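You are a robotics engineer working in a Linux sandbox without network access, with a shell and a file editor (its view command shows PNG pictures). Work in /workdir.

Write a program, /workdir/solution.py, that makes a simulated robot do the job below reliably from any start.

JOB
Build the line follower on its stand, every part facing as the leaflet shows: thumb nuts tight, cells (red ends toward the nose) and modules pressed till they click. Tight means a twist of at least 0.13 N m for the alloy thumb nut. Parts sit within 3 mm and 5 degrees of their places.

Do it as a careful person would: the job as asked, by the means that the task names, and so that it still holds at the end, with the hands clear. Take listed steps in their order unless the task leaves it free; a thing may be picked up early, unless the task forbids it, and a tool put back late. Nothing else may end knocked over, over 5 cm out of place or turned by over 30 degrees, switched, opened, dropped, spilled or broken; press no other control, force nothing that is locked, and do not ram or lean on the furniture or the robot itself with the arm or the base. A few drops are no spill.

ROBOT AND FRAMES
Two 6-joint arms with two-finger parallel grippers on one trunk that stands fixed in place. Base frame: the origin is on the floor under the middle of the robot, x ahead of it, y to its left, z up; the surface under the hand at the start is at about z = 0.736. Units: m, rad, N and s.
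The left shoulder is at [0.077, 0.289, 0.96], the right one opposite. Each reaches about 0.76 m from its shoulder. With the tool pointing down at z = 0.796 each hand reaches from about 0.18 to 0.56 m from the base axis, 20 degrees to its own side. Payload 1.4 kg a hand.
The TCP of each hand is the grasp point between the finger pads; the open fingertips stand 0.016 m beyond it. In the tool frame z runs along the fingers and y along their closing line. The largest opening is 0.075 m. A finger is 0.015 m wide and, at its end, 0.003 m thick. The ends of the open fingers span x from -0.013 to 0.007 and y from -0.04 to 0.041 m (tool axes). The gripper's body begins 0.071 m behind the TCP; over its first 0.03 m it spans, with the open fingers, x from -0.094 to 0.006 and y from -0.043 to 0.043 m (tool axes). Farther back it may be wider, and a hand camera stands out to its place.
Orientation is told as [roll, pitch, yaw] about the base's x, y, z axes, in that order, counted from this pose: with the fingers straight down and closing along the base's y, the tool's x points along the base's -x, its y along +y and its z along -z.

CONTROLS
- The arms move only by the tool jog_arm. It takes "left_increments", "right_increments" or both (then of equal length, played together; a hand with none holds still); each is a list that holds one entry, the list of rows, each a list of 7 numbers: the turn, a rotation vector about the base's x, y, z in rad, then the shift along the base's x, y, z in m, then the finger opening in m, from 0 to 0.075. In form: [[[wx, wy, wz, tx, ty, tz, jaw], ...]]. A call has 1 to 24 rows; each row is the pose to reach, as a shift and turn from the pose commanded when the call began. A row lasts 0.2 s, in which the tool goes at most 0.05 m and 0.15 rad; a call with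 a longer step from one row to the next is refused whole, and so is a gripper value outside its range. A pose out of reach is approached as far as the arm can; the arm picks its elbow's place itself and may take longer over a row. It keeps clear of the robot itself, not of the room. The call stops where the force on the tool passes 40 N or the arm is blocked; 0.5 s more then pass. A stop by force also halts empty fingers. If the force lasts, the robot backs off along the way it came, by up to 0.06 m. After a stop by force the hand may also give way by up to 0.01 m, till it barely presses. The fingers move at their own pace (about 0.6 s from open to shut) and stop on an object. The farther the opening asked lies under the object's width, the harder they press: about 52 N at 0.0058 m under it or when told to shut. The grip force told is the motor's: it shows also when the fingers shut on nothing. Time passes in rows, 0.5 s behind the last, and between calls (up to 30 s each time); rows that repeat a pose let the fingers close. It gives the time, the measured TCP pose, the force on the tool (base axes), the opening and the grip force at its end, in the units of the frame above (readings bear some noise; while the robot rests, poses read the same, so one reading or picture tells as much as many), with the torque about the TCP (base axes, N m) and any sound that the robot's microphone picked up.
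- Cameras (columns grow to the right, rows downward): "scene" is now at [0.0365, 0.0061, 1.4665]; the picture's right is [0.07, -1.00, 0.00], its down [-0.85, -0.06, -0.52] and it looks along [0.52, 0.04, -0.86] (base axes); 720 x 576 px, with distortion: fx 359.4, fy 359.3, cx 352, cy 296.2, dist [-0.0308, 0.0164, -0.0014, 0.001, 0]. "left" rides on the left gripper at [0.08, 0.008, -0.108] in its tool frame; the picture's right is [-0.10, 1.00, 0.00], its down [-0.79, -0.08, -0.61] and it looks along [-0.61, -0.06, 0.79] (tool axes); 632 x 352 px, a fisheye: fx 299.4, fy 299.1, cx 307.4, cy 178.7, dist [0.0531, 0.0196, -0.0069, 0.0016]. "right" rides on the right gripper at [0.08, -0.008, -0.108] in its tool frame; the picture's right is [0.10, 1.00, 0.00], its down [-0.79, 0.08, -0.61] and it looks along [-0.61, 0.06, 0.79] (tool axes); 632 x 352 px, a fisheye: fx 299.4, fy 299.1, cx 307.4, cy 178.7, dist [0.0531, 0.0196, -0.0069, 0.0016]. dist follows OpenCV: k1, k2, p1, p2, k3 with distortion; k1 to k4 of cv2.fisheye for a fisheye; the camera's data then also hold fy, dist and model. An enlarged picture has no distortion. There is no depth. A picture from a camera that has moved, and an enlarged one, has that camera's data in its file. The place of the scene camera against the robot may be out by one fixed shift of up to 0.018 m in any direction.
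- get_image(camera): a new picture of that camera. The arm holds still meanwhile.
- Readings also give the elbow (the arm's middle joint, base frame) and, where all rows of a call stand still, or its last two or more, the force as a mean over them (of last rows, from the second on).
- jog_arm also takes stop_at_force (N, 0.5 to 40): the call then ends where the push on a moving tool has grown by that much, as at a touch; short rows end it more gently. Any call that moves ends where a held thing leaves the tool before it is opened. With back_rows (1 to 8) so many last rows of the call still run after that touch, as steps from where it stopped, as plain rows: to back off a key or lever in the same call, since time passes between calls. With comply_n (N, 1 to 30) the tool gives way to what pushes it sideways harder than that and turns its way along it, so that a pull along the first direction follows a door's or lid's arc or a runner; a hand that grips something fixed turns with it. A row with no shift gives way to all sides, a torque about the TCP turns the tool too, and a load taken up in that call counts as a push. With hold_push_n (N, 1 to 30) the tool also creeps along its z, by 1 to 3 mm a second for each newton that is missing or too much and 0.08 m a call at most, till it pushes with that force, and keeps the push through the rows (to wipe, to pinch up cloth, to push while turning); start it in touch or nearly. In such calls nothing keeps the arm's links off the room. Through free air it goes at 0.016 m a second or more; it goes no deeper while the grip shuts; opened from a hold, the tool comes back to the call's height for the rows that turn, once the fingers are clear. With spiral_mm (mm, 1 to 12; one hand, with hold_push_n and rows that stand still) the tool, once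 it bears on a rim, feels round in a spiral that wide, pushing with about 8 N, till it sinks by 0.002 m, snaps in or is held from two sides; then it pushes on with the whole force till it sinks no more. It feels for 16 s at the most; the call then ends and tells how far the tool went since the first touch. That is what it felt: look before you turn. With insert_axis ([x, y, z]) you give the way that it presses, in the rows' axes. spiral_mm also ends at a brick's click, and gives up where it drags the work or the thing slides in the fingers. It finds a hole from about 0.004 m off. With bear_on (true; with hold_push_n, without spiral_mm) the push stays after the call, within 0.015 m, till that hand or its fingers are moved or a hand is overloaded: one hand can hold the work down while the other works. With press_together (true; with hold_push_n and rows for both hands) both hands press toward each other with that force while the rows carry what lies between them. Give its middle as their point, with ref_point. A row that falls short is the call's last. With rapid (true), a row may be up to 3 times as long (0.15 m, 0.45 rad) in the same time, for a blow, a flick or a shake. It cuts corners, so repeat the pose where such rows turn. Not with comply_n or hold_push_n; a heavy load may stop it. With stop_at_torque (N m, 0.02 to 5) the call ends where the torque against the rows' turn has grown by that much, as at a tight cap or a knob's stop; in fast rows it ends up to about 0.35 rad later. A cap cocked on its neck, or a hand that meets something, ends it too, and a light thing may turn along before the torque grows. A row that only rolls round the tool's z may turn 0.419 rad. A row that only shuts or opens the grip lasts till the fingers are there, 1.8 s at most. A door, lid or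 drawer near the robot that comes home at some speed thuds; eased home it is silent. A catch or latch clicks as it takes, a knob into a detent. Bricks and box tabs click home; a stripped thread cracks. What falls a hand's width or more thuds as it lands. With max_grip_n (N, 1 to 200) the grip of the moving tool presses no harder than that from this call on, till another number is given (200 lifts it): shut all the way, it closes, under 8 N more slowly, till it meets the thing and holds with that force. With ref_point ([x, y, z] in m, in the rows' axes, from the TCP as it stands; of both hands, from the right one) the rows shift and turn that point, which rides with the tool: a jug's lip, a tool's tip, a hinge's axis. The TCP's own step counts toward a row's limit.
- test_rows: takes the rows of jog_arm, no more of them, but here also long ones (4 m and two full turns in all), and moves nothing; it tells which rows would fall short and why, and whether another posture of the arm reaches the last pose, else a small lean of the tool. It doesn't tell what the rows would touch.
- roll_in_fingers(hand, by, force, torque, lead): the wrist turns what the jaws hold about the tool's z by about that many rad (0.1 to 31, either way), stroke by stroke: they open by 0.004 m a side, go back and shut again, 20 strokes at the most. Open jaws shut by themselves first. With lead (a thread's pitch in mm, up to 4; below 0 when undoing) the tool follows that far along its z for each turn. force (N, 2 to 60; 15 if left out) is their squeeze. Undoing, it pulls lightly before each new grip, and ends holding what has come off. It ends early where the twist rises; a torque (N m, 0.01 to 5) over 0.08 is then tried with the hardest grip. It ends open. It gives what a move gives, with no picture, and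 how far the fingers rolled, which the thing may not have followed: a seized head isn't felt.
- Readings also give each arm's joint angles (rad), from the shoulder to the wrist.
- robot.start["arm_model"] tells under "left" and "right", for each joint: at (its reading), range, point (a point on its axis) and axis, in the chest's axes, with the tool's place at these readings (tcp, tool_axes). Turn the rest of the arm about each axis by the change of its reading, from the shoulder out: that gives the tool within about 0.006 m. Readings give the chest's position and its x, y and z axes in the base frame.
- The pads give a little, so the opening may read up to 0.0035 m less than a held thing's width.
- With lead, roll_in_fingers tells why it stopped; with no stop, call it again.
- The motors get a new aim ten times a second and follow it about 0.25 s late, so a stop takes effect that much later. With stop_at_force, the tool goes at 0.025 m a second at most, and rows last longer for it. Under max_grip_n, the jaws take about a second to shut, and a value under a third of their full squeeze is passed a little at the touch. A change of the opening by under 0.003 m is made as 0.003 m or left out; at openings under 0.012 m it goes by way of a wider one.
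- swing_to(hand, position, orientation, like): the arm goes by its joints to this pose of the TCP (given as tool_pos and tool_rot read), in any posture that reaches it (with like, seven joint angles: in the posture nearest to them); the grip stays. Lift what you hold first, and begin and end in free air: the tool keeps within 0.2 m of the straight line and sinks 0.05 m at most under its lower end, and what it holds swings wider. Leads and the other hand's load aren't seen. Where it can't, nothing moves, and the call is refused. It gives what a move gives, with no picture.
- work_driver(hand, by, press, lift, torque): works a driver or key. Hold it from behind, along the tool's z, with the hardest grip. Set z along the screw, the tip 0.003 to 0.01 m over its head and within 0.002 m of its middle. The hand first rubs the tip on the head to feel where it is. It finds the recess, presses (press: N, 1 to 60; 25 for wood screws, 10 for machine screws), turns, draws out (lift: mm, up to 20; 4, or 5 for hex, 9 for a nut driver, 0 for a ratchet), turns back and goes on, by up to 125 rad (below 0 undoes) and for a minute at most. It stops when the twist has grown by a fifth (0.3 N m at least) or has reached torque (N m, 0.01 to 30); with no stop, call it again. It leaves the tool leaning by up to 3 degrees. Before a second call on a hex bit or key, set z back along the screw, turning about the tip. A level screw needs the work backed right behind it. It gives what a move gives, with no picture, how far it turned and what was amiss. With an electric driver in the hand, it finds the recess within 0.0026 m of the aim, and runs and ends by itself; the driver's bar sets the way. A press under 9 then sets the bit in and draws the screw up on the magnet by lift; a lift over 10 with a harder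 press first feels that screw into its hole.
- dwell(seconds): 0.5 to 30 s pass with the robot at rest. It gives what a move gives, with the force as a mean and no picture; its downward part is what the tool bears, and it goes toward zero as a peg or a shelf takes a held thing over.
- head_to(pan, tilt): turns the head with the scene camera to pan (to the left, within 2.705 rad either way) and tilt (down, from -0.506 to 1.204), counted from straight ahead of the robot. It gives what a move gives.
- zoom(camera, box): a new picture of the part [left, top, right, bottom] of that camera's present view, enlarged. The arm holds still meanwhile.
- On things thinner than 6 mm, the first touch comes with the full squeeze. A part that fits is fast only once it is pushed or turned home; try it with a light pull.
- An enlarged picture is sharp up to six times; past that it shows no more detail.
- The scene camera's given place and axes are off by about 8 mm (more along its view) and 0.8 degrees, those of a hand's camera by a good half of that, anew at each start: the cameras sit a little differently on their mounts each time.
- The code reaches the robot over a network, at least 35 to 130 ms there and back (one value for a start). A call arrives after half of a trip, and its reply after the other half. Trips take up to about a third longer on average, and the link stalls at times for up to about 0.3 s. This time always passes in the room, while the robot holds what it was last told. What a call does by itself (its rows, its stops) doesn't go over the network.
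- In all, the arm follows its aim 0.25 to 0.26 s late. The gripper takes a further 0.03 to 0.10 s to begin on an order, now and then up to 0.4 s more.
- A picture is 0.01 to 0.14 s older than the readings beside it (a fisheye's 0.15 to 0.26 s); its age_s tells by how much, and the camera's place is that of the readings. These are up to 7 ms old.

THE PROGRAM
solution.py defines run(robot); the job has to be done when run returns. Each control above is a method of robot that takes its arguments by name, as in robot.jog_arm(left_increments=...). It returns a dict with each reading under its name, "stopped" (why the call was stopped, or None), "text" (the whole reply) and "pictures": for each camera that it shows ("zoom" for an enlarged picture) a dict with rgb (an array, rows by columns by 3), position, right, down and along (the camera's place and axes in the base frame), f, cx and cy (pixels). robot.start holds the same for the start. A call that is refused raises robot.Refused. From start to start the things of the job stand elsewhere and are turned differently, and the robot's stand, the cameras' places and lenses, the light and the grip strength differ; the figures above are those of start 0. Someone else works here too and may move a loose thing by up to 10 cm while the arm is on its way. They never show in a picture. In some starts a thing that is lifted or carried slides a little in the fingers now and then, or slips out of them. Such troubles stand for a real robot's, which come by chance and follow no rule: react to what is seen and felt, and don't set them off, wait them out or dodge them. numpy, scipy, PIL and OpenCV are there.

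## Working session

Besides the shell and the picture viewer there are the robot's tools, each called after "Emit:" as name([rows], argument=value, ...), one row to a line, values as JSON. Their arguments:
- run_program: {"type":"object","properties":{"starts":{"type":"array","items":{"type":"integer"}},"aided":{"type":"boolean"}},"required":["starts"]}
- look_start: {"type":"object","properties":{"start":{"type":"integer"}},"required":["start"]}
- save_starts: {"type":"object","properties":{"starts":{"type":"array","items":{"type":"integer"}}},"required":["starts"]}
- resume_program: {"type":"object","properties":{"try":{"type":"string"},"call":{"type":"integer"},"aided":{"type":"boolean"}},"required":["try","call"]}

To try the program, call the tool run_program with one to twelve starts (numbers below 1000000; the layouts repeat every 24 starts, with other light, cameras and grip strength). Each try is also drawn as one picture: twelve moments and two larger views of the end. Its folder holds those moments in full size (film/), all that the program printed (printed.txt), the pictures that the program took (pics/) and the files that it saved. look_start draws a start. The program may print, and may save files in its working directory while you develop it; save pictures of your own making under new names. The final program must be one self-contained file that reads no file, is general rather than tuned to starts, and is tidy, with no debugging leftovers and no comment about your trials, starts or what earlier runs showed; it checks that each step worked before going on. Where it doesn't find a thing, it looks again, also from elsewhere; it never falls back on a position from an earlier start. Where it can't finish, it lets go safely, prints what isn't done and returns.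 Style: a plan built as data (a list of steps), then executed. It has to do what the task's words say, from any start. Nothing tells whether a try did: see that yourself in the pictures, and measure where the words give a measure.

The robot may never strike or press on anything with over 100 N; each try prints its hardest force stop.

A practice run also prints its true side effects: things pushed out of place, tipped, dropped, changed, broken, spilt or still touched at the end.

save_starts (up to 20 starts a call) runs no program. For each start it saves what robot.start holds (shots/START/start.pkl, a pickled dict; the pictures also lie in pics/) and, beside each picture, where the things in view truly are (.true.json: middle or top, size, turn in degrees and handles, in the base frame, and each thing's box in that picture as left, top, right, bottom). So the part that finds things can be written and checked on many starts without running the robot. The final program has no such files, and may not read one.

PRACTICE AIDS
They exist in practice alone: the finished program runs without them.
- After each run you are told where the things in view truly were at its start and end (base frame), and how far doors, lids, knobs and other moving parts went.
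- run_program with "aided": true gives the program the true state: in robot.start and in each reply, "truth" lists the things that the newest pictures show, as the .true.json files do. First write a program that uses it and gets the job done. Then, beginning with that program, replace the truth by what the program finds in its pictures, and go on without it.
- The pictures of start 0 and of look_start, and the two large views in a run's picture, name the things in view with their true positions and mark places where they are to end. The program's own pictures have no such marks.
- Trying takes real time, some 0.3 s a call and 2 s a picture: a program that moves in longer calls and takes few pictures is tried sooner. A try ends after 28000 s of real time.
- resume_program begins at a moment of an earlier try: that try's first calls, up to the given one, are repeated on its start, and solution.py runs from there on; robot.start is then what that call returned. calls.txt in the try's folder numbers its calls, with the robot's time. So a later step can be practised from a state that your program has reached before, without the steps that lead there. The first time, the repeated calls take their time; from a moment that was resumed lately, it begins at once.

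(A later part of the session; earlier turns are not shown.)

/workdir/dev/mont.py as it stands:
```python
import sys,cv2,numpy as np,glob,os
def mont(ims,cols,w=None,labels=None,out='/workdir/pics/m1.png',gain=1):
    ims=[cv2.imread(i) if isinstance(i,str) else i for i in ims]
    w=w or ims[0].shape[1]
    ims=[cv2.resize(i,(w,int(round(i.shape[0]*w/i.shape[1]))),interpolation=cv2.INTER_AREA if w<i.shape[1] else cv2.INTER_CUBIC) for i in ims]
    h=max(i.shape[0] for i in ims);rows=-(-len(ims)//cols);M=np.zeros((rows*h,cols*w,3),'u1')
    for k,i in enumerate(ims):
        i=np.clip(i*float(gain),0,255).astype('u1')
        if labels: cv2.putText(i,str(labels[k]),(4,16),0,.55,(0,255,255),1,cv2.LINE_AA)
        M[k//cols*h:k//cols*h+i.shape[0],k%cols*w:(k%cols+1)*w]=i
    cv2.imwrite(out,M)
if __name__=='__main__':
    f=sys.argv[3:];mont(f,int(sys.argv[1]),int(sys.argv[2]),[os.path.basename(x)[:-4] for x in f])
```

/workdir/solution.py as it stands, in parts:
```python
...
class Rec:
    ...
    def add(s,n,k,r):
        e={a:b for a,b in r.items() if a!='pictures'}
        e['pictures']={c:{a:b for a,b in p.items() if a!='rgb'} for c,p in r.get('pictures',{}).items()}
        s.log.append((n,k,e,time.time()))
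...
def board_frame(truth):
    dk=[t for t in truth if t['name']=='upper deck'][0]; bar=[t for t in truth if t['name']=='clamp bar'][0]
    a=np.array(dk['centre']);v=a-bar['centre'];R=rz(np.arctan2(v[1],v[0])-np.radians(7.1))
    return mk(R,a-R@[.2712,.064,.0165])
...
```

View /workdir/pics/m1.png

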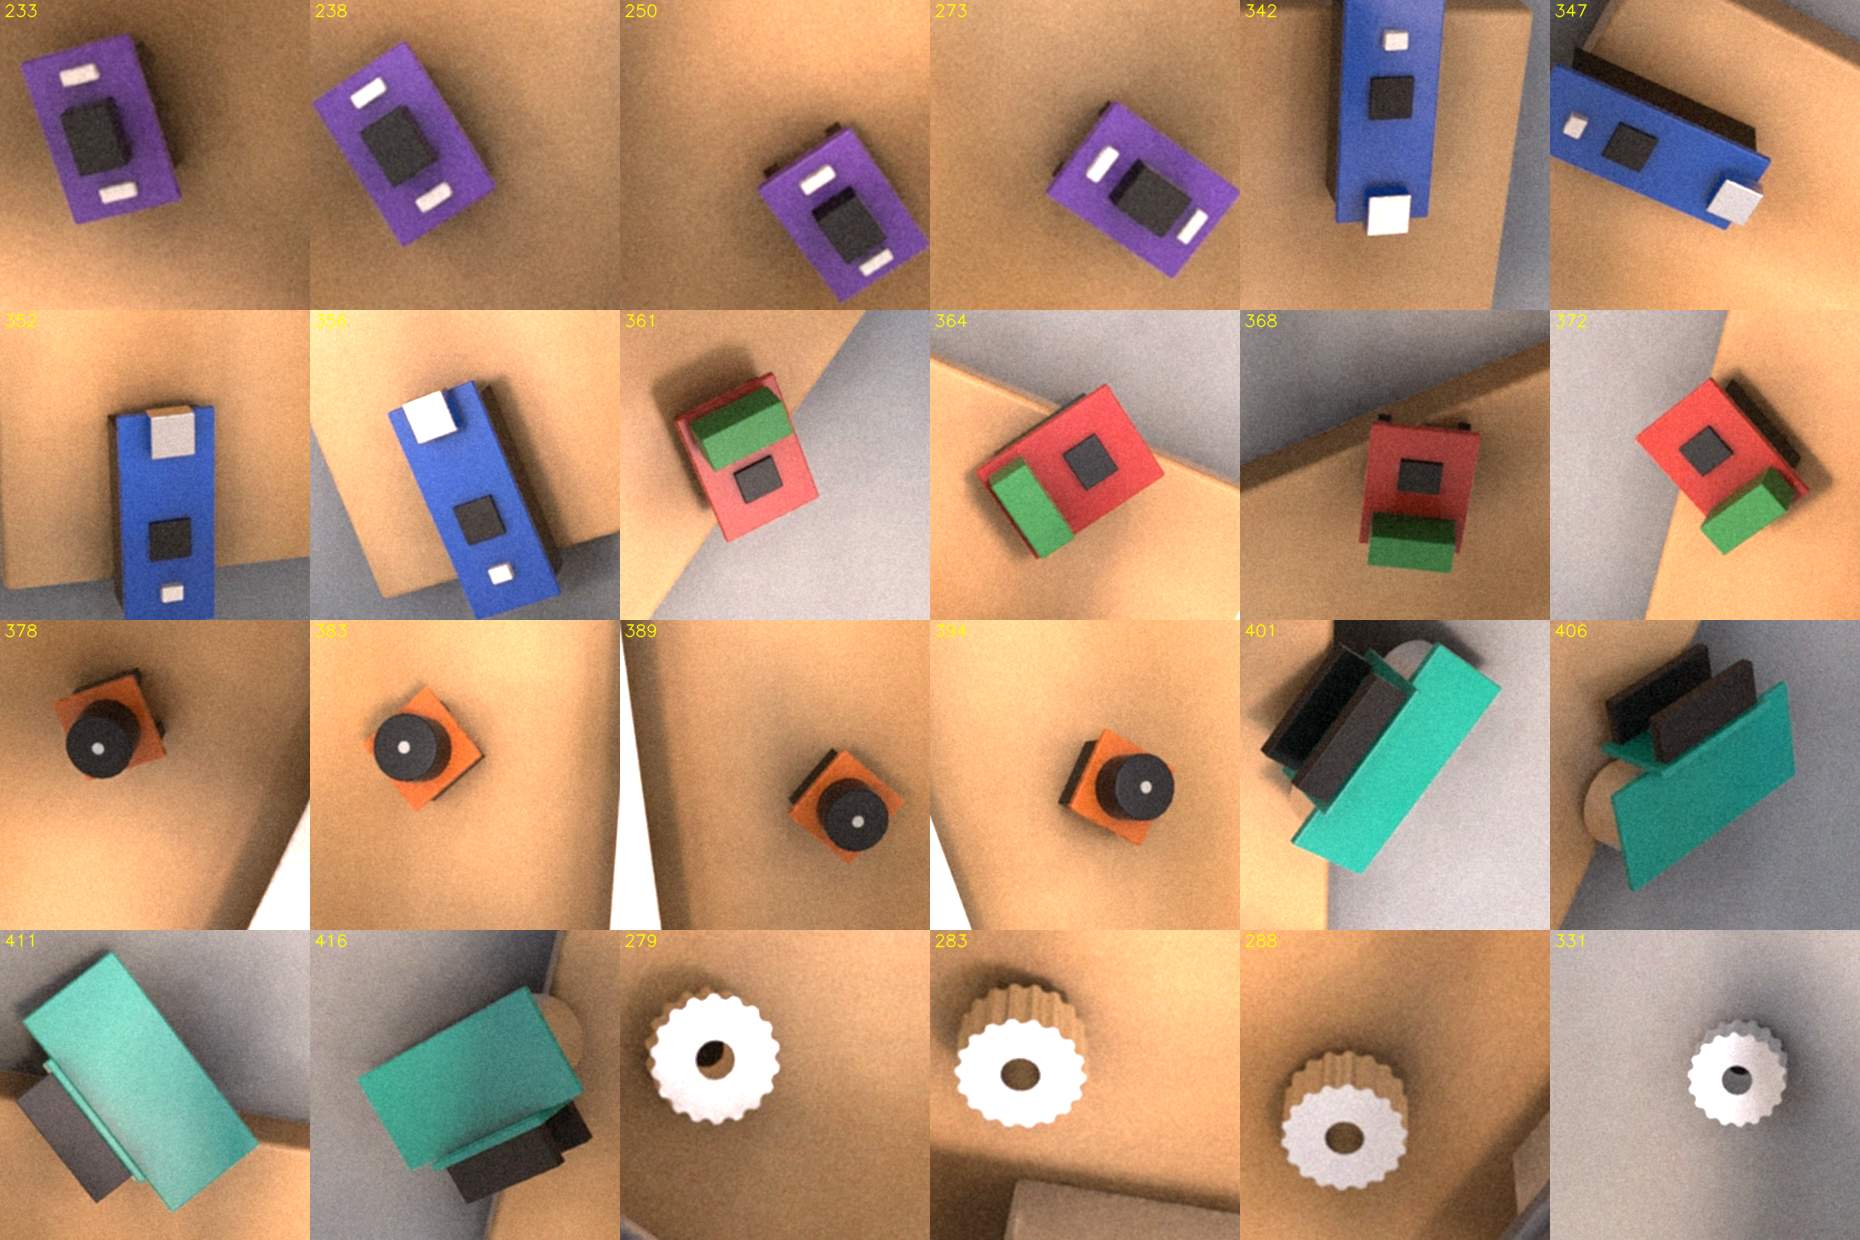

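View /workdir/pics/m2.png

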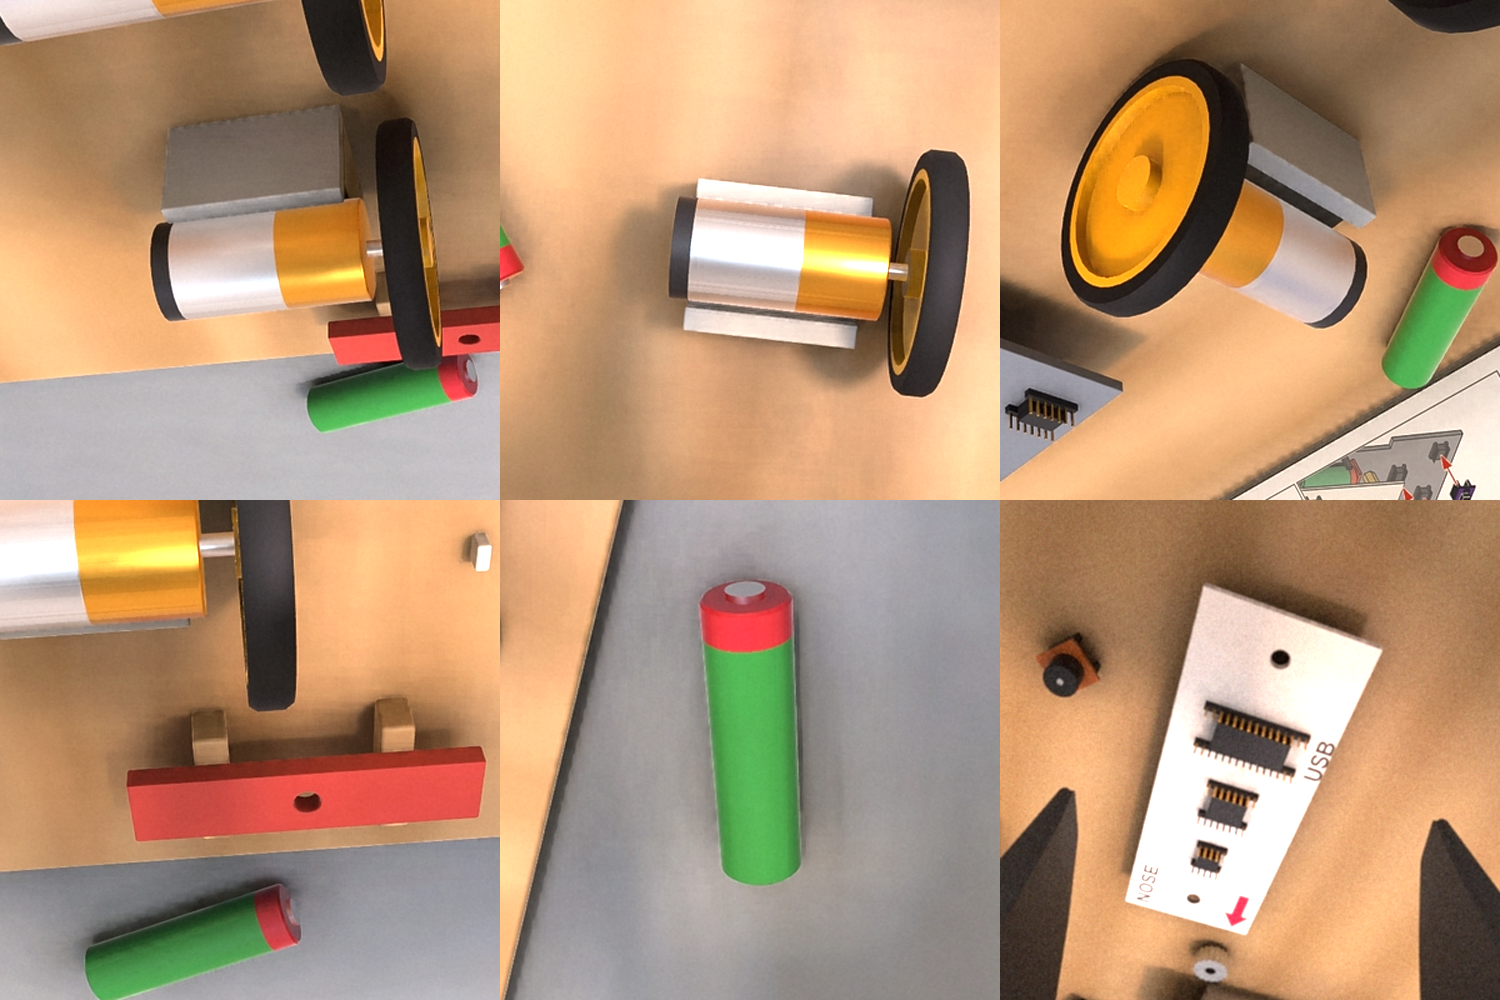

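```bash
cd /workdir
mkdir -p dev/src; cd dev/src; cat > a_math.py <<'E'
import itertools
from dataclasses import dataclass, field

import cv2
import numpy as np
from scipy.spatial import ConvexHull
from scipy.spatial.transform import Rotation

MM = 0.001
DEG = np.pi / 180


# ----------------------------------------------------------------------------
# Rigid motions
# ----------------------------------------------------------------------------

def rot_x(a):
    c, s = np.cos(a), np.sin(a)
    return np.array([[1, 0, 0], [0, c, -s], [0, s, c]])


def rot_y(a):
    c, s = np.cos(a), np.sin(a)
    return np.array([[c, 0, s], [0, 1, 0], [-s, 0, c]])


def rot_z(a):
    c, s = np.cos(a), np.sin(a)
    return np.array([[c, -s, 0], [s, c, 0], [0, 0, 1]])


def rot(vector):
    return cv2.Rodrigues(np.array(vector, float))[0]


def rot_vector(R):
    return Rotation.from_matrix(R).as_rotvec()


def rot_between(a, b):
    """The smallest turn that takes direction a to direction b."""
    a, b = unit(a), unit(b)
    axis = np.cross(a, b)
    if norm(axis) < 1e-9:
        axis = np.cross(a, np.eye(3)[np.argmin(np.abs(a))])
    return rot(unit(axis) * np.arccos(np.clip(a @ b, -1, 1)))


def norm(v):
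    return float(np.linalg.norm(v))


def unit(v):
    return np.asarray(v, float) / norm(v)


def frame(R=None, p=(0, 0, 0)):
    T = np.eye(4)
    if R is not None:
        T[:3, :3] = R
    T[:3, 3] = p
    return T


def shift(x=0.0, y=0.0, z=0.0):
    return frame(None, (x, y, z))


def inverse(T):
    return frame(T[:3, :3].T, -T[:3, :3].T @ T[:3, 3])


def apply(T, points):
    return np.asarray(points) @ T[:3, :3].T + T[:3, 3]


def turn_about(R, pivot):
    return frame(R, pivot - R @ pivot)


def motion(twist, pivot):
    """The motion that turns about a pivot by twist[:3] and shifts by twist[3:]."""
    return shift(*twist[3:]) @ turn_about(rot(twist[:3]), pivot)


def twist_of(T, pivot):
    return np.r_[rot_vector(T[:3, :3]), apply(T, pivot) - pivot]


def difference(A, B):
    """The turn and the shift, in the outer axes, that take pose B to pose A."""
    return np.r_[rot_vector(A[:3, :3] @ B[:3, :3].T), A[:3, 3] - B[:3, 3]]


def moved(T, twist):
    return frame(rot(twist[:3]) @ T[:3, :3], T[:3, 3] + twist[3:])


def between(A, B, share):
    return moved(A, share * difference(B, A))


def stiffness(turn, move):
    """Inverse covariance of a pose from the spreads of its turn and its shift."""
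    return np.diag(1 / np.r_[np.broadcast_to(turn, 3), np.broadcast_to(move, 3)] ** 2)


E
cat > b_solid.py <<'E'
# ----------------------------------------------------------------------------
# Solids made of convex pieces (given in mm)
# ----------------------------------------------------------------------------

COLOURS = {
    "wood": (170, 130, 92), "table": (128, 132, 136), "grey": (104, 107, 114),
    "black": (46, 46, 48), "red": (200, 48, 52), "pink": (240, 100, 100),
    "brass": (200, 150, 40), "steel": (195, 195, 198), "cream": (220, 208, 195),
    "white": (232, 226, 218), "purple": (108, 55, 165), "green": (55, 145, 60),
    "orange": (222, 98, 42), "blue": (38, 76, 160), "teal": (42, 150, 132),
    "yellow": (205, 155, 25), "bore": (70, 62, 55), "finger": (52, 48, 46),
}


@dataclass
class Piece:
    """A convex prism: two rings of corners."""
    corners: np.ndarray
    colour: str
    round: bool = False
    edges: bool = True


def prism(axis, outline, low, high, colour, taper=1.0, **options):
    outline = np.asarray(outline, float)
    middle = outline.mean(0)
    rings = [np.c_[outline, np.full(len(outline), low)],
             np.c_[middle + taper * (outline - middle), np.full(len(outline), high)]]
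    order = {"x": [2, 0, 1], "y": [0, 2, 1], "z": [0, 1, 2]}[axis]
    return Piece(np.vstack(rings)[:, order] * MM, colour, **options)


def block(x, y, width, depth, low, high, colour, **options):
    outline = [(x + i * width / 2, y + j * depth / 2) for i, j in ((-1, -1), (1, -1), (1, 1), (-1, 1))]
    return prism("z", outline, low, high, colour, **options)


def rod(axis, a, b, radius, low, high, colour, sides=24, phase=0.0, **options):
    """A cylinder, or with up to six sides a bar, whose axis passes through (a, b)."""
    angles = phase + np.arange(sides) * 2 * np.pi / sides
    if sides > 6:
        radius /= np.cos(np.pi / sides) ** (2 / 3)
    outline = np.c_[a + radius * np.cos(angles), b + radius * np.sin(angles)]
    return prism(axis, outline, low, high, colour, round=sides > 6, **options)


class Solid:
    """The faces and edges of a list of pieces, laid out for drawing."""

    def __init__(self, pieces):
        self.pieces = pieces
        corners, planes, edges, self.corner_at, self.plane_at = [], [], [], [0], [0]
        for piece in pieces:
            c, n = piece.corners, len(piece.corners) // 2
            first, face = self.corner_at[-1], self.plane_at[-1]
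            i = np.arange(n)
            k = (i + 1) % n
            cap = np.cross(c[n // 3] - c[0], c[2 * n // 3] - c[0])
            normals = np.vstack([np.cross(c[k] - c[i], c[i + n] - c[i]), cap, cap])
            normals /= np.linalg.norm(normals, axis=1)[:, None]
            on_face = np.vstack([c[i], c[0], c[n]])
            normals *= np.sign(np.sum(normals * (on_face - c.mean(0)), axis=1))[:, None]
            planes.append(np.c_[normals, np.sum(normals * on_face, axis=1)])
            corners.append(c)
            if piece.edges:
                same = np.zeros(n, int)
                edges += [np.c_[first + i, first + k, face + i, face + n + same, same],
                          np.c_[first + n + i, first + n + k, face + i, face + n + 1 + same, same],
                          np.c_[first + k, first + n + k, face + i, face + k, same + piece.round]]
            self.corner_at.append(first + 2 * n)
            self.plane_at.append(face + n + 2)
        self.corners, self.planes = np.vstack(corners), np.vstack(planes)
        self.edges = np.vstack(edges) if edges else np.zeros((0, 5), int)
        counts = np.diff(self.plane_at)
        self.face_colour = np.repeat([COLOURS[p.colour] for p in pieces], counts, axis=0).astype(float)
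        self.face_shiny = np.repeat([p.colour == "steel" for p in pieces], counts)
        self.low, self.high = self.corners.min(0), self.corners.max(0)
        self.middle = (self.low + self.high) / 2


E
cat > d_vision.py <<'E'
# ----------------------------------------------------------------------------
# Fitting solids to pictures
# ----------------------------------------------------------------------------

TONE_MIX = np.array([[1 / 3, 1 / 3, 1 / 3], [1.1, -1.1, 0], [0.45, 0.45, -0.9]], np.float32)


def tones(rgb, level):
    """Log brightness and two hues: steps in these do not depend on the light's strength or cast."""
    return np.log(rgb.astype(np.float32) + np.float32(0.2 * level)) @ TONE_MIX.T


class View:
    """A distortion-free picture, with its camera's pose in the frame of the board."""

    def __init__(self, picture, pose):
        self.rgb = np.ascontiguousarray(picture["rgb"])
        self.f = float(picture["f"])
        self.centre = np.array([picture["cx"], picture["cy"]], float) - 0.5
        self.size = np.array(self.rgb.shape[1::-1])
        self.pose = pose
        self.level = float(self.rgb.mean()) + 5
        self._smooth = {}

    def smooth(self, sigma):
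        if sigma not in self._smooth:
            self._smooth[sigma] = tones(cv2.GaussianBlur(self.rgb.astype(np.float32), (0, 0), sigma), self.level)
        return self._smooth[sigma]

    def pixels(self, local):
        return self.f * local[..., :2] / np.maximum(local[..., 2:], 1e-4) + self.centre

    def project(self, points):
        return self.pixels(apply(inverse(self.pose), points))

    def rays(self, pixels):
        return np.c_[(pixels - self.centre) / self.f, np.ones(len(pixels))]

    def on_level(self, pixels, height):
        """Where the rays through these pixels meet a level plane."""
        rays = self.rays(np.atleast_2d(pixels)) @ self.pose[:3, :3].T
        reach = (height - self.pose[2, 3]) / np.minimum(rays[:, 2], -1e-3)
        return self.pose[:3, 3] + rays * reach[:, None]

    def inside(self, pixels, border=0):
        return np.all((pixels >= border) & (pixels <= self.size - 1 - border), axis=-1)


def trace(view, bodies, pixels):
    """Depth, expected colour and index of the nearest of the (solid, pose) bodies at these pixels."""
    rays = view.rays(pixels)
    depth = np.full(len(rays), 9.0)
    colour = np.tile(np.array(COLOURS["table"], float), (len(rays), 1))
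    rise, shiny, owner = np.ones(len(rays)), np.zeros(len(rays), bool), np.full(len(rays), -1)
    if not len(rays):
        return depth, colour, owner
    u, v = pixels.T.copy()
    for index, (solid, pose) in enumerate(bodies):
        to_camera = inverse(view.pose) @ pose
        local = apply(to_camera, solid.corners)
        starts = solid.corner_at[:-1]
        at = view.pixels(local)
        low, high = np.minimum.reduceat(at, starts), np.maximum.reduceat(at, starts)
        shown = (np.maximum.reduceat(local[:, 2], starts) > 0) & np.all(
            (high >= pixels.min(0)) & (low <= pixels.max(0)), axis=1)
        normals = solid.planes[:, :3] @ to_camera[:3, :3].T
        offsets = solid.planes[:, 3] + normals @ to_camera[:3, 3]
        upward = solid.planes[:, :3] @ pose[2, :3]
        for k in np.flatnonzero(shown):
            near = np.flatnonzero((u >= low[k, 0]) & (u <= high[k, 0]) & (v >= low[k, 1]) & (v <= high[k, 1]))
            if not len(near):
                continue
            faces = slice(solid.plane_at[k], solid.plane_at[k + 1])
            slope = normals[faces] @ rays[near].T + 1e-12
            reach = offsets[faces, None] / slope
            entries = np.where(slope < 0, reach, -np.inf)
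            entry = entries.max(0)
            hit = (entry < np.where(slope > 0, reach, np.inf).min(0)) & (entry > 0) & (entry < depth[near])
            face = entries[:, hit].argmax(0) + faces.start
            near = near[hit]
            depth[near], owner[near] = entry[hit], index
            colour[near], rise[near], shiny[near] = solid.face_colour[face], upward[face], solid.face_shiny[face]
    shade = 0.58 + 0.42 * np.clip(rise, -0.4, 1)
    mirror = shiny & (rise < 0.3)
    if mirror.any():
        spot = apply(view.pose, rays[mirror] * depth[mirror, None])
        on_board = over_board(spot)[:, None]
        colour[mirror] = np.where(on_board, COLOURS["wood"], COLOURS["table"])
        shade[mirror] = 0.72
    return depth, colour * shade[:, None], owner


@dataclass
class Outline:
    """Points on the edges that a camera should see, with the step of tone expected across each."""
    points: np.ndarray
    pixels: np.ndarray
    normals: np.ndarray
    steps: np.ndarray
    weights: np.ndarray
    body: np.ndarray
    ends: np.ndarray
    shares: np.ndarray


def outline(view, bodies, others, spacing):
    rows = []
    for index, (solid, pose) in enumerate(bodies):
        to_camera = inverse(view.pose) @ pose
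        local = apply(to_camera, solid.corners)
        front = solid.planes[:, :3] @ inverse(to_camera)[:3, 3] > solid.planes[:, 3]
        a, b, left, right, soft = solid.edges.T
        keep = np.where(soft, front[left] != front[right], front[left] | front[right])
        a, b = a[keep], b[keep]
        start, along = local[a], local[b] - local[a]
        first, last = np.zeros(len(a)), np.ones(len(a))
        lo, hi = -view.centre / view.f, (view.size - view.centre) / view.f
        for bound in ([1, 0, -lo[0]], [-1, 0, hi[0]], [0, 1, -lo[1]], [0, -1, hi[1]]):
            value, slope = start @ bound, along @ bound + 1e-15
            first = np.where(slope > 0, np.maximum(first, -value / slope), first)
            last = np.where(slope < 0, np.minimum(last, -value / slope), last)
        line = view.pixels(start + last[:, None] * along) - view.pixels(start + first[:, None] * along)
        length = np.linalg.norm(line, axis=1) * (last > first)
        count = np.where(length > 0.25 * spacing, np.ceil(length / spacing), 0).astype(int)
        edge = np.repeat(np.arange(len(a)), count)
        place = (np.arange(len(edge)) - (np.cumsum(count) - count)[edge] + 0.5) / count[edge]
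        share = first[edge] + place * (last - first)[edge]
        rows.append(np.c_[start[edge] + share[:, None] * along[edge],
                          line[edge, ::-1] * [-1, 1] / length[edge, None],
                          length[edge] / count[edge] / spacing, np.full(len(edge), index),
                          a[edge], b[edge], share])
    rows = np.vstack(rows)
    pixels, normals, z = view.pixels(rows[:, :3]), rows[:, 3:5], rows[:, 2]
    sides = np.vstack([pixels - 1.2 * normals, pixels + 1.2 * normals])
    depth, colour, owner = (x.reshape(2, len(rows), *x.shape[1:]) for x in trace(view, bodies + others, sides))
    slack = 0.4 * MM + 6 * z / view.f
    own = (np.abs(depth - z) < slack) & (owner == rows[:, 6])
    steps = tones(colour[1], 110) - tones(colour[0], 110)
    keep = (own.any(0) & np.all(depth > z - slack, axis=0) & view.inside(pixels, 4)
            & (np.linalg.norm(steps, axis=1) > 0.1))
    rows, steps = rows[keep], steps[keep]
    weights = rows[:, 5] * np.clip(np.linalg.norm(steps, axis=1) / 0.5, 0.3, 1)
    return Outline(apply(view.pose, rows[:, :3]), pixels[keep], normals[keep], steps, weights,
                   rows[:, 6].astype(int), rows[:, 7:9].astype(int), rows[:, 9])


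def edges_near(view, line, reach):
    """For each outline point the best few edges across it: their offsets (px) and their likeness."""
    stride = max(1, int(reach // 7))
    offsets = np.arange(-int(reach / stride) - 2, int(reach / stride) + 3) * float(stride)
    image = view.smooth(0.8 * stride)
    across = line.pixels[:, None] + offsets[None, :, None] * line.normals[:, None]
    along = 1.5 * stride * line.normals[:, None, ::-1] * [1, -1]
    profile = sum(cv2.remap(image, (across + k * along).astype(np.float32), None, cv2.INTER_LINEAR,
                            borderMode=cv2.BORDER_REPLICATE) for k in (-1, 0, 1)) / 3
    slope = profile[:, 2:] - profile[:, :-2]
    size = np.linalg.norm(line.steps, axis=1)[:, None]
    with_step = np.sum(slope * (line.steps / size)[:, None], axis=2)
    against = np.sqrt(np.maximum(np.sum(slope ** 2, axis=2) - with_step ** 2, 0))
    left, mid, right = with_step[:, :-2], with_step[:, 1:-1], with_step[:, 2:]
    likeness = np.clip((mid - 0.5 * against[:, 1:-1] - 0.015) / (0.05 + 0.3 * size), 0, 1)
    likeness *= (mid >= left) & (mid > right)
    places = offsets[2:-2] + stride * 0.5 * (left - right) / np.minimum(left - 2 * mid + right, -1e-9)
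    best = np.argsort(-likeness * (1 + 0.05 * mid), axis=1)[:, :4]
    return np.clip(np.take_along_axis(places, best, 1), -99, 99), np.take_along_axis(likeness, best, 1)


def sensitivity(view, points, normals, pivot):
    """How outline points move along their normals (px) with a twist of their body about a pivot."""
    local = apply(inverse(view.pose), points)
    gradient = np.c_[normals, -np.sum(normals * local[:, :2], axis=1) / local[:, 2]] * (view.f / local[:, 2:])
    gradient = gradient @ view.pose[:3, :3].T
    return np.c_[np.cross(points - pivot, gradient), gradient]


def pick_edges(offsets, likeness, travelled, width):
    misses = offsets - travelled[:, None]
    worth = likeness / (1 + (misses / width) ** 2) ** 2
    best = worth.argmax(1)[:, None]
    return np.take_along_axis(misses, best, 1)[:, 0], np.take_along_axis(worth, best, 1)[:, 0]


@dataclass
class Fit:
    motion: np.ndarray
    certainty: np.ndarray
    match: float
    support: float


def fit_edges(views, bodies, others, pivot, prior, reaches=(12, 5, 3), start=None, spacing=6):
    """The rigid motion of the bodies that lays their edges on those of the pictures.

    The prior is the inverse covariance of that motion as a twist about the pivot.
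    """
    total = np.eye(4) if start is None else start
    result = Fit(total, prior, 0.0, 0.0)
    for reach in reaches:
        placed = [(solid, total @ pose) for solid, pose in bodies]
        seen = []
        for view in views:
            line = outline(view, placed, others, spacing * (1.5 if reach > 8 else 1))
            if len(line.points):
                seen.append((view, line, *edges_near(view, line, reach), apply(inverse(total), line.points)))
        if not seen:
            break
        for width in np.geomspace(0.7 * reach, max(0.2 * reach, 0.9), 5):
            normal, pull, found, expected = prior.copy(), -prior @ twist_of(total, pivot), 0.0, 0.0
            here = apply(total, pivot)
            for view, line, offsets, likeness, original in seen:
                points = apply(total, original)
                travelled = np.sum((view.project(points) - line.pixels) * line.normals, axis=1)
                misses, worth = pick_edges(offsets, likeness, travelled, width)
                rows = sensitivity(view, points, line.normals, here)
                weights = line.weights * worth / max(width, 1.0) ** 2
                normal += rows.T @ (rows * weights[:, None])
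                pull += rows.T @ (weights * misses)
                found += line.weights @ np.minimum(1.5 * pick_edges(offsets, likeness, travelled, 2.5)[1], 1)
                expected += line.weights.sum()
            total = motion(np.linalg.solve(normal, pull), here) @ total
            result = Fit(total, normal, found / expected, found)
    return result


def slopes(image):
    """Softly clipped gradients of a picture of tones, six channels."""
    both = np.dstack([cv2.Sobel(image, cv2.CV_32F, 1, 0), cv2.Sobel(image, cv2.CV_32F, 0, 1)]) / 4
    return both / (np.sqrt(np.sum(both ** 2, axis=2, keepdims=True)) + 0.12)


def search_shift(view, bodies, others, reach, rolls=(0.0,), scale=4, count=1):
    """The best few turns of the scene about the camera that lay an outline on the picture."""
    line = outline(view, bodies, others, 1.5 * scale)
    if not len(line.points):
        return []
    small = cv2.resize(view.smooth(0.4 * scale), None, fx=1 / scale, fy=1 / scale, interpolation=cv2.INTER_AREA)
    margin = int(reach / scale) + 1
    field_ = np.pad(slopes(small), ((margin + 20,) * 2, (margin + 20,) * 2, (0, 0)))
    middle = np.average(line.pixels, axis=0, weights=line.weights)
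    steps = line.steps * (line.weights / np.linalg.norm(line.steps, axis=1))[:, None]
    found = []
    for roll in rolls:
        spin = rot_z(roll)[:2, :2]
        at = np.round(((line.pixels - middle) @ spin.T + middle + 0.5) / scale - 0.5).astype(int)
        at = np.clip(at, -20, np.array(small.shape[1::-1]) + 19)
        normals = line.normals @ spin.T
        low, size = at.min(0), np.ptp(at, axis=0) + 1
        stencil = np.zeros((size[1], size[0], 6), np.float32)
        np.add.at(stencil, (at[:, 1] - low[1], at[:, 0] - low[0]), np.c_[steps * normals[:, :1], steps * normals[:, 1:]])
        window = field_[low[1] + 20:low[1] + 20 + size[1] + 2 * margin, low[0] + 20:low[0] + 20 + size[0] + 2 * margin]
        score = sum(cv2.matchTemplate(np.ascontiguousarray(window[..., k:k + 3]),
                                      np.ascontiguousarray(stencil[..., k:k + 3]), cv2.TM_CCORR) for k in (0, 3))
        peaks = np.argwhere(score == cv2.dilate(score, np.ones((5, 5))))
        for row, column in peaks[np.argsort(-score[tuple(peaks.T)])[:count]]:
            old, new = view.rays(np.array([middle, middle + scale * (np.array([column, row]) - margin)]))
            turn = frame(rot_between(old, new) @ rot(unit(old) * roll))
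            found.append((score[row, column] / line.weights.sum(), view.pose @ turn @ inverse(view.pose)))
    return sorted(found, key=lambda item: -item[0])[:count]


E
cd ..; cat > lib.py <<'E'
import glob,json,pickle,time,sys,os
for _f in ['a_math','b_solid']: exec(compile(open(f'/workdir/dev/src/{_f}.py').read(),_f,'exec'))
def over_board(p): return (np.abs(p[...,0])<.43)&(p[...,1]>-.135)&(p[...,1]<.355)
exec(compile(open('/workdir/dev/src/d_vision.py').read(),'d_vision','exec'))
from mont import mont
np.set_printoptions(precision=3,suppress=True,linewidth=200)
def load(f):
    p=json.load(open(f+'.json'));p['rgb']=cv2.imread(f+'.png')[:,:,::-1].copy();return p
def campose(p):
    U,_,V=np.linalg.svd(np.c_[p['right'],p['down'],p['along']]);return frame(U@V,p['position'])
def overlay(view,bodies,others=(),scale=2,crop=None,gain=None,spacing=3,col=(0,255,0)):
    line=outline(view,list(bodies),list(others),spacing)
    gain=gain or 130/view.level
    im=cv2.resize(np.clip(view.rgb[:,:,::-1]*gain,0,255).astype('u1'),None,fx=scale,fy=scale,interpolation=cv2.INTER_CUBIC)
    for u in np.round((line.pixels+.5)*scale-.5).astype(int): im[u[1],u[0]]=col; im[u[1],min(u[0]+1,im.shape[1]-1)]=col
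    if crop is True and len(line.pixels):
        c=(line.pixels.min(0)+line.pixels.max(0))/2*scale;h=(np.ptp(line.pixels,axis=0).max()/2+12)*scale
        im=cv2.getRectSubPix(im,(int(2*h),int(2*h)),(float(int(c[0]))+.5,float(int(c[1]))+.5))
    elif crop not in (None,True): im=im[int(crop[1]*scale):int(crop[3]*scale),int(crop[0]*scale):int(crop[2]*scale)]
    return im
def render(view,bodies,step=1):
    u,v=np.meshgrid(np.arange(0,view.size[0],step),np.arange(0,view.size[1],step))
    d,c,o=trace(view,bodies,np.c_[u.ravel(),v.ravel()].astype(float))
    return c.reshape(*u.shape,3)[:,:,::-1].astype('u1')
E
cat > pm.py <<'E'
# parametric models for measuring
from lib import *
import collections
class P(dict):
    def __call__(s,k,v): return s.setdefault(k,float(v))
def socket(p,x,y,z,gap,length,k):
    out=[block(x+s*p(k+'gap',gap)/2,y,p('sk_w',2.5),p(k+'len',length),z,z+p('sk_h',2.5),'black') for s in(-1,1)]
    out.append(block(x,y,p(k+'bw',gap-3.4),p(k+'bl',length-6),z,z+p('sk_bh',5),'black'))
    return out
def chassis(p):
    z=p('z',25);t=p('t',3);o=[]
    xa,xb=p('xa',-62),p('xb',94)
    o+=[block((-134+xa)/2,0,xa+134,p('wn',92),z-t,z,'grey'),block((xa+xb)/2,0,xb-xa,p('wm',72),z-t,z,'grey'),block((xb+134)/2,0,134-xb,p('wt',120),z-t,z,'grey')]
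    for s in(-1,1):
        o+=socket(p,p('lx',-114),s*p('ly',29),z,11,18,'l')
        y=s*p('cy',17.5)
        o+=[block(p('rx',-22.6),y,p('pt',3),p('pw',16),z,z+p('ph',14),'red'),block(p('bx',47),y,p('pt',3),p('pw',16),z,z+p('ph',14),'black')]
        o.append(block(p('bedx',12.2),y,p('bedl',50),p('bedw',8),z,z+p('bedh',2),'black'))
        for x in(p('c1',-12),p('c2',36.5)):
            for k in(-1,1): o.append(block(x,y+k*p('cg',11),p('cl',6),p('cw',3),z,z+p('ch',10),'black'))
        o+=[block(p('plx',-32.2),y,p('pll',8),p('plw',2),z,z+.2,'pink'),block(p('plx',-32.2),y,p('plw',2),p('pll',8),z,z+.2,'pink'),block(p('mx',56.3),y+p('my',2),p('ml',7.5),p('mw',3.5),z,z+.2,'white')]
        xc=p('xc',114)
        for k in(-1,1):
            o.append(block(xc+k*p('railx',15),s*p('raily',32),p('railw',4),p('raill',42),z,z+p('railh',14),'grey'))
            o.append(block(xc+k*p('postx',11.5),s*p('posty',4.2),p('postw',3),p('postl',5),z,z+p('posth',31),'grey'))
        o+=[block(xc,s*p('iny',6.5),p('inl',34),p('inw',2.5),z,z+p('inh',11),'grey'),block(xc,s*p('outy',60.5),p('outl',34),p('outw',2.5),z,z+p('outh',7),'grey')]
        for x in(p('s1',-53),p('s2',85.5)): o.append(block(x,s*p('sy',39.5),p('sl',17.5),p('sw',6),0,p('sh',29),'cream'))
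    o+=socket(p,p('gx',-78),0,z,11,24,'g')
    for x in(p('h1',-48),p('h2',72)):
        o+=[rod('z',x,0,p('hr',6.9),z,z+p('hh',26),'brass',sides=6,phase=np.pi/6),rod('z',x,0,p('sr',2.4),z+p('hh',26),z+p('st',39),'steel',sides=12)]
    o.append(rod('z',xc,0,p('sr',2.4),z,z+p('st2',44),'steel',sides=12))
    for x in(p('u1',-46),p('u2',78)): o.append(block(x,0,p('ul',24),p('uw',80),0,z-t,'cream'))
    return o
def ground(p):
    return [block(p('gx0',0),p('gy0',110),p('gw',860),p('gd',490),-12,0,'wood'),block(0,7,1260,785,-40,-12,'table',edges=False)]
def strips(p,gap,length,h=8.5):
    return [block(s*p('gap',gap)/2,0,p('sw',2.5),p('sl',length),0,p('sh',h),'black') for s in(-1,1)]
def pcb(p,w,l,c):
    a=p('sh',8.5);b=a+p('t',1.6);return [block(0,0,w,l,a,b,c)],b
def line(p):
    o,z=pcb(p,16,24,'purple');o+=strips(p,11,18)
    o.append(block(0,0,p('cw',6.5),p('cl',9),z,z+p('ch',4),'black'))
    return o+[block(0,s*p('wy',8),p('ww',5),p('wl',2),z,z+p('wh',1),'white') for s in(-1,1)]
def ctl(p):
    o,z=pcb(p,18,p('L',44),'blue');o+=strips(p,15,38)
    return o+[block(0,p('cy',2),p('cw',7),p('cl',7),z,z+p('ch',1),'black'),block(0,p('wy',12),p('ww',3.6),p('wl',3),z,z+p('wh',2),'white'),block(0,p('uy',-19),p('uw',7.6),p('ul',8),z,z+p('uh',4),'steel')]
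def drv(p):
    o,z=pcb(p,20,28,'red');o+=strips(p,15,20)
    return o+[block(0,p('cy',-3),p('cw',7),p('cl',7),z,z+p('ch',1),'black'),block(0,p('wy',9.5),p('ww',16),p('wl',7),z,z+p('wh',8),'green')]
def buz(p):
    o,z=pcb(p,16,16,'orange');o+=strips(p,11,13)
    return o+[rod('z',0,0,p('r',6),z,z+p('h',8),'black'),rod('z',0,0,p('dr',1),z+p('h',8),z+p('h',8)+.1,'white',sides=8)]
def rng(p):
    o,z=pcb(p,p('bw',16),p('bl',28),'teal');o+=strips(p,11,24)
    o.append(block(p('px',5),0,p('pt',1.6),45,z,z+p('ph',21),'teal'))
    return o+[rod('x',s*p('cy',13),p('cz',21),p('cr',8),p('c0',-8),p('px',5)-p('pt',1.6)/2,'steel') for s in(-1,1)]
def nut(p):
    return [rod('z',0,0,p('r',8.6),0,12,'steel'),rod('z',0,0,p('hr',2.6),-.02,12.02,'bore',sides=12)]
def cell(p):
    return [rod('x',0,0,p('r',9.1),p('a',-24.5),32.5,'green'),rod('x',0,0,p('r',9.1),p('b',-31.5),p('a',-24.5),'red'),rod('x',0,0,p('nr',3.5),p('c',-32.5),p('b',-31.5),'steel',sides=12)]
def bar(p):
    return [block(0,0,18,84,0,p('t',6),'red'),rod('z',0,0,p('hr',3.1),-.02,p('t',6)+.02,'bore',sides=12)]
def deck(p):
    z=p('t',2.5);o=[block(0,0,148,58,0,z,'white')]
    o+=[rod('z',s*p('hx',60),0,p('hr',3.1),-.02,z+.02,'bore',sides=12) for s in(-1,1)]
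    o+=socket(p,p('x1',-30),0,z,11,13,'b')+socket(p,p('x2',-2),0,z,15,20,'d')+socket(p,p('x3',30),0,z,15,38,'c')
    ax,ay=p('ax',-70),p('ay',-21)
    o+=[prism('z',[(ax,ay),(ax+p('al',9),ay-p('aw',5)),(ax+p('al',9),ay+p('aw',5))],z,z+.05,'red'),block(ax+p('al',9)+p('sl',13)/2,ay,p('sl',13),p('sw',4),z,z+.05,'red')]
    return o
def drive(p):
    # origin on the axis at the motor's inner end, wheel toward -y
    r=p('r',12.5);a,b,c=p('a',-4),p('b',-30),p('c',-50);w0,w1=p('w0',-57),p('w1',-66)
    return [rod('y',0,0,p('r0',12),a,0,'black'),rod('y',0,0,r,b,a,'white'),rod('y',0,0,p('r1',12.5),c,b,'yellow'),rod('y',0,0,2,w0,c,'steel',sides=8,edges=False),
            rod('y',0,0,p('R',30),w1+p('bev',1.5),w0-p('bev',1.5),'black',sides=36),rod('y',0,0,p('Ry',25),w1,w0,'yellow',sides=36)]
FN=dict(chassis=chassis,ground=ground,line=line,ctl=ctl,drv=drv,buz=buz,rng=rng,nut=nut,cell=cell,bar=bar,deck=deck,drive=drive)
PAR=collections.defaultdict(P)
if os.path.exists('/workdir/dev/par.json'):
    for k,v in json.load(open('/workdir/dev/par.json')).items(): PAR[k]=P(v)
def save_par(): json.dump(PAR,open('/workdir/dev/par.json','w'))
def solid(k): return Solid(FN[k](PAR[k]))
def finger(side,gap):
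    pts=[(-3,0,16),(3,0,16),(3,3,16),(-3,3,16)],[(-60,0,-71),(8,0,-71),(8,25,-71),(-60,25,-71)]
    return Piece(np.array([(x,side*(y+gap*500-1),z) for ring in pts for x,y,z in ring])*MM,'finger')
def run_views(run):
    import x_base as xb
    L=pickle.load(open(f'/workdir/runs/{run}/log.pkl','rb'));B=xb.board_frame(L[0][2]['truth'])
    files=sorted(glob.glob(f'/workdir/runs/{run}/pics/*_zoom.png'));out=[];last=L[0][2]
    for n,k,r,_ in L:
        if 'left_tool_pos' in r: last=r
        if n=='zoom':
            f=files[len(out)][:-4];p=load(f);h=k['camera'];v=View(p,inverse(B)@campose(p));v.name=os.path.basename(f)[:3];v.hand=h;v.reading=last;v.nominal=v.pose.copy()
            if h!='scene':
                v.in_tool=inverse(xb.pose(last,h))@campose(p);v.gap=last[h+'_finger_gap']
            out.append(v)
    return L,B,out
def fingers(v):
    return [] if v.hand=='scene' else [(Solid([finger(s,v.gap) for s in(-1,1)]),v.pose@inverse(v.in_tool))]
def locate_camera(v,bodies,others,search=60,prior=None,reaches=(10,5,3)):
    pivot=v.pose[:3,3]+v.pose[:3,2]*.13
    c=search_shift(v,bodies,others+fingers(v),search,np.arange(-4,5,2)*DEG) if search else [(0,np.eye(4))]
    if not c: return None
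    v.pose=inverse(c[0][1])@v.pose
    for rs in ([reaches[:2],reaches[2:]] if len(reaches)>2 else [reaches]):
        f=fit_edges([v],bodies,others+fingers(v),pivot,stiffness(3*DEG,10*MM) if prior is None else prior,rs)
        v.pose=inverse(f.motion)@v.pose
    return f
E
cat > t1.py <<'E'
from pm import *
L,B,V=run_views('006_start9')
V=[v for v in V if int(v.name)<=51 or 169<=int(v.name)<=209]
ch=[(solid('chassis'),np.eye(4))];g=[(solid('ground'),np.eye(4))]
for v in V:
    t=time.time();f=locate_camera(v,ch,g);print(v.name,round(f.match,2),round(f.support),difference(v.pose,v.nominal)*[57.3,57.3,57.3,1e3,1e3,1e3],round(time.time()-t,2))
pickle.dump({v.name:v.pose for v in V},open('poses9.pkl','wb'))
mont([overlay(v,ch,g+fingers(v),1.5) for v in V if v.name in('009','036','173','206')],2)
E
python3 t1.py
```

```text
006 0.76 590 [  4.7098  -1.8772  -3.8075   0.7429 -11.5359   0.5136] 0.07
009 0.74 493 [ 6.4453 -1.8722 -2.7925 -7.1747 -7.5609 -5.5978] 0.06
014 0.74 574 [ 4.7815 -2.0878 -3.4785 -1.6946 -8.6092 -1.6018] 0.07
019 0.7 504 [ 3.709  -2.5025 -3.125   4.9794 -2.001  -6.0557] 0.07
024 0.69 549 [ 3.4995 -1.729  -3.6524 16.9279 -0.468   4.6689] 0.08
031 0.74 817 [  5.7692  -1.1644  -2.968    1.3061 -19.4979   2.1796] 0.09
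036 0.64 694 [ 3.7738 -2.452  -3.3403 -0.1177  2.7174 -5.474 ] 0.08
040 0.65 723 [ 4.4553 -2.3203 -3.5738  4.0844  2.2527 -6.4348] 0.09
047 0.74 792 [  1.9938  -1.7074  -2.7004  14.1966 -14.1163   0.5555] 0.09
051 0.71 809 [ 3.1765 -1.9714 -3.4286 14.9788  6.638  -0.7912] 0.09
169 0.48 521 [-1.8971  0.6042  3.7989 -3.5165  6.025  -7.2333] 0.1
173 0.54 630 [-1.4145 -0.1448  4.015   3.2849 11.6425 -3.3273] 0.1
179 0.63 690 [-2.6914 -0.6877  4.0718 12.7771  5.9845  0.468 ] 0.09
184 0.7 787 [ 0.3164  1.0464  3.3426  8.1833  1.4894 -6.2386] 0.09
188 0.66 761 [-2.6307 -0.7137  4.0688  9.3475 -5.3877 -5.3389] 0.09
193 0.64 646 [-2.4794  0.9408  4.2458 -9.561  10.8292 -8.3277] 0.08
197 0.55 431 [-2.1384  0.313   3.4071  4.3867 11.9142 -3.9615] 0.08
201 0.62 517 [-2.5248 -0.2927  4.1066 12.4748  4.4257 -0.5037] 0.07
206 0.72 517 [-1.2888  0.9737  3.5342  0.7174  2.3304 -6.237 ] 0.07
209 0.63 565 [-3.3266  0.1691  3.7167 10.3335 -3.802  -3.0953] 0.08
```

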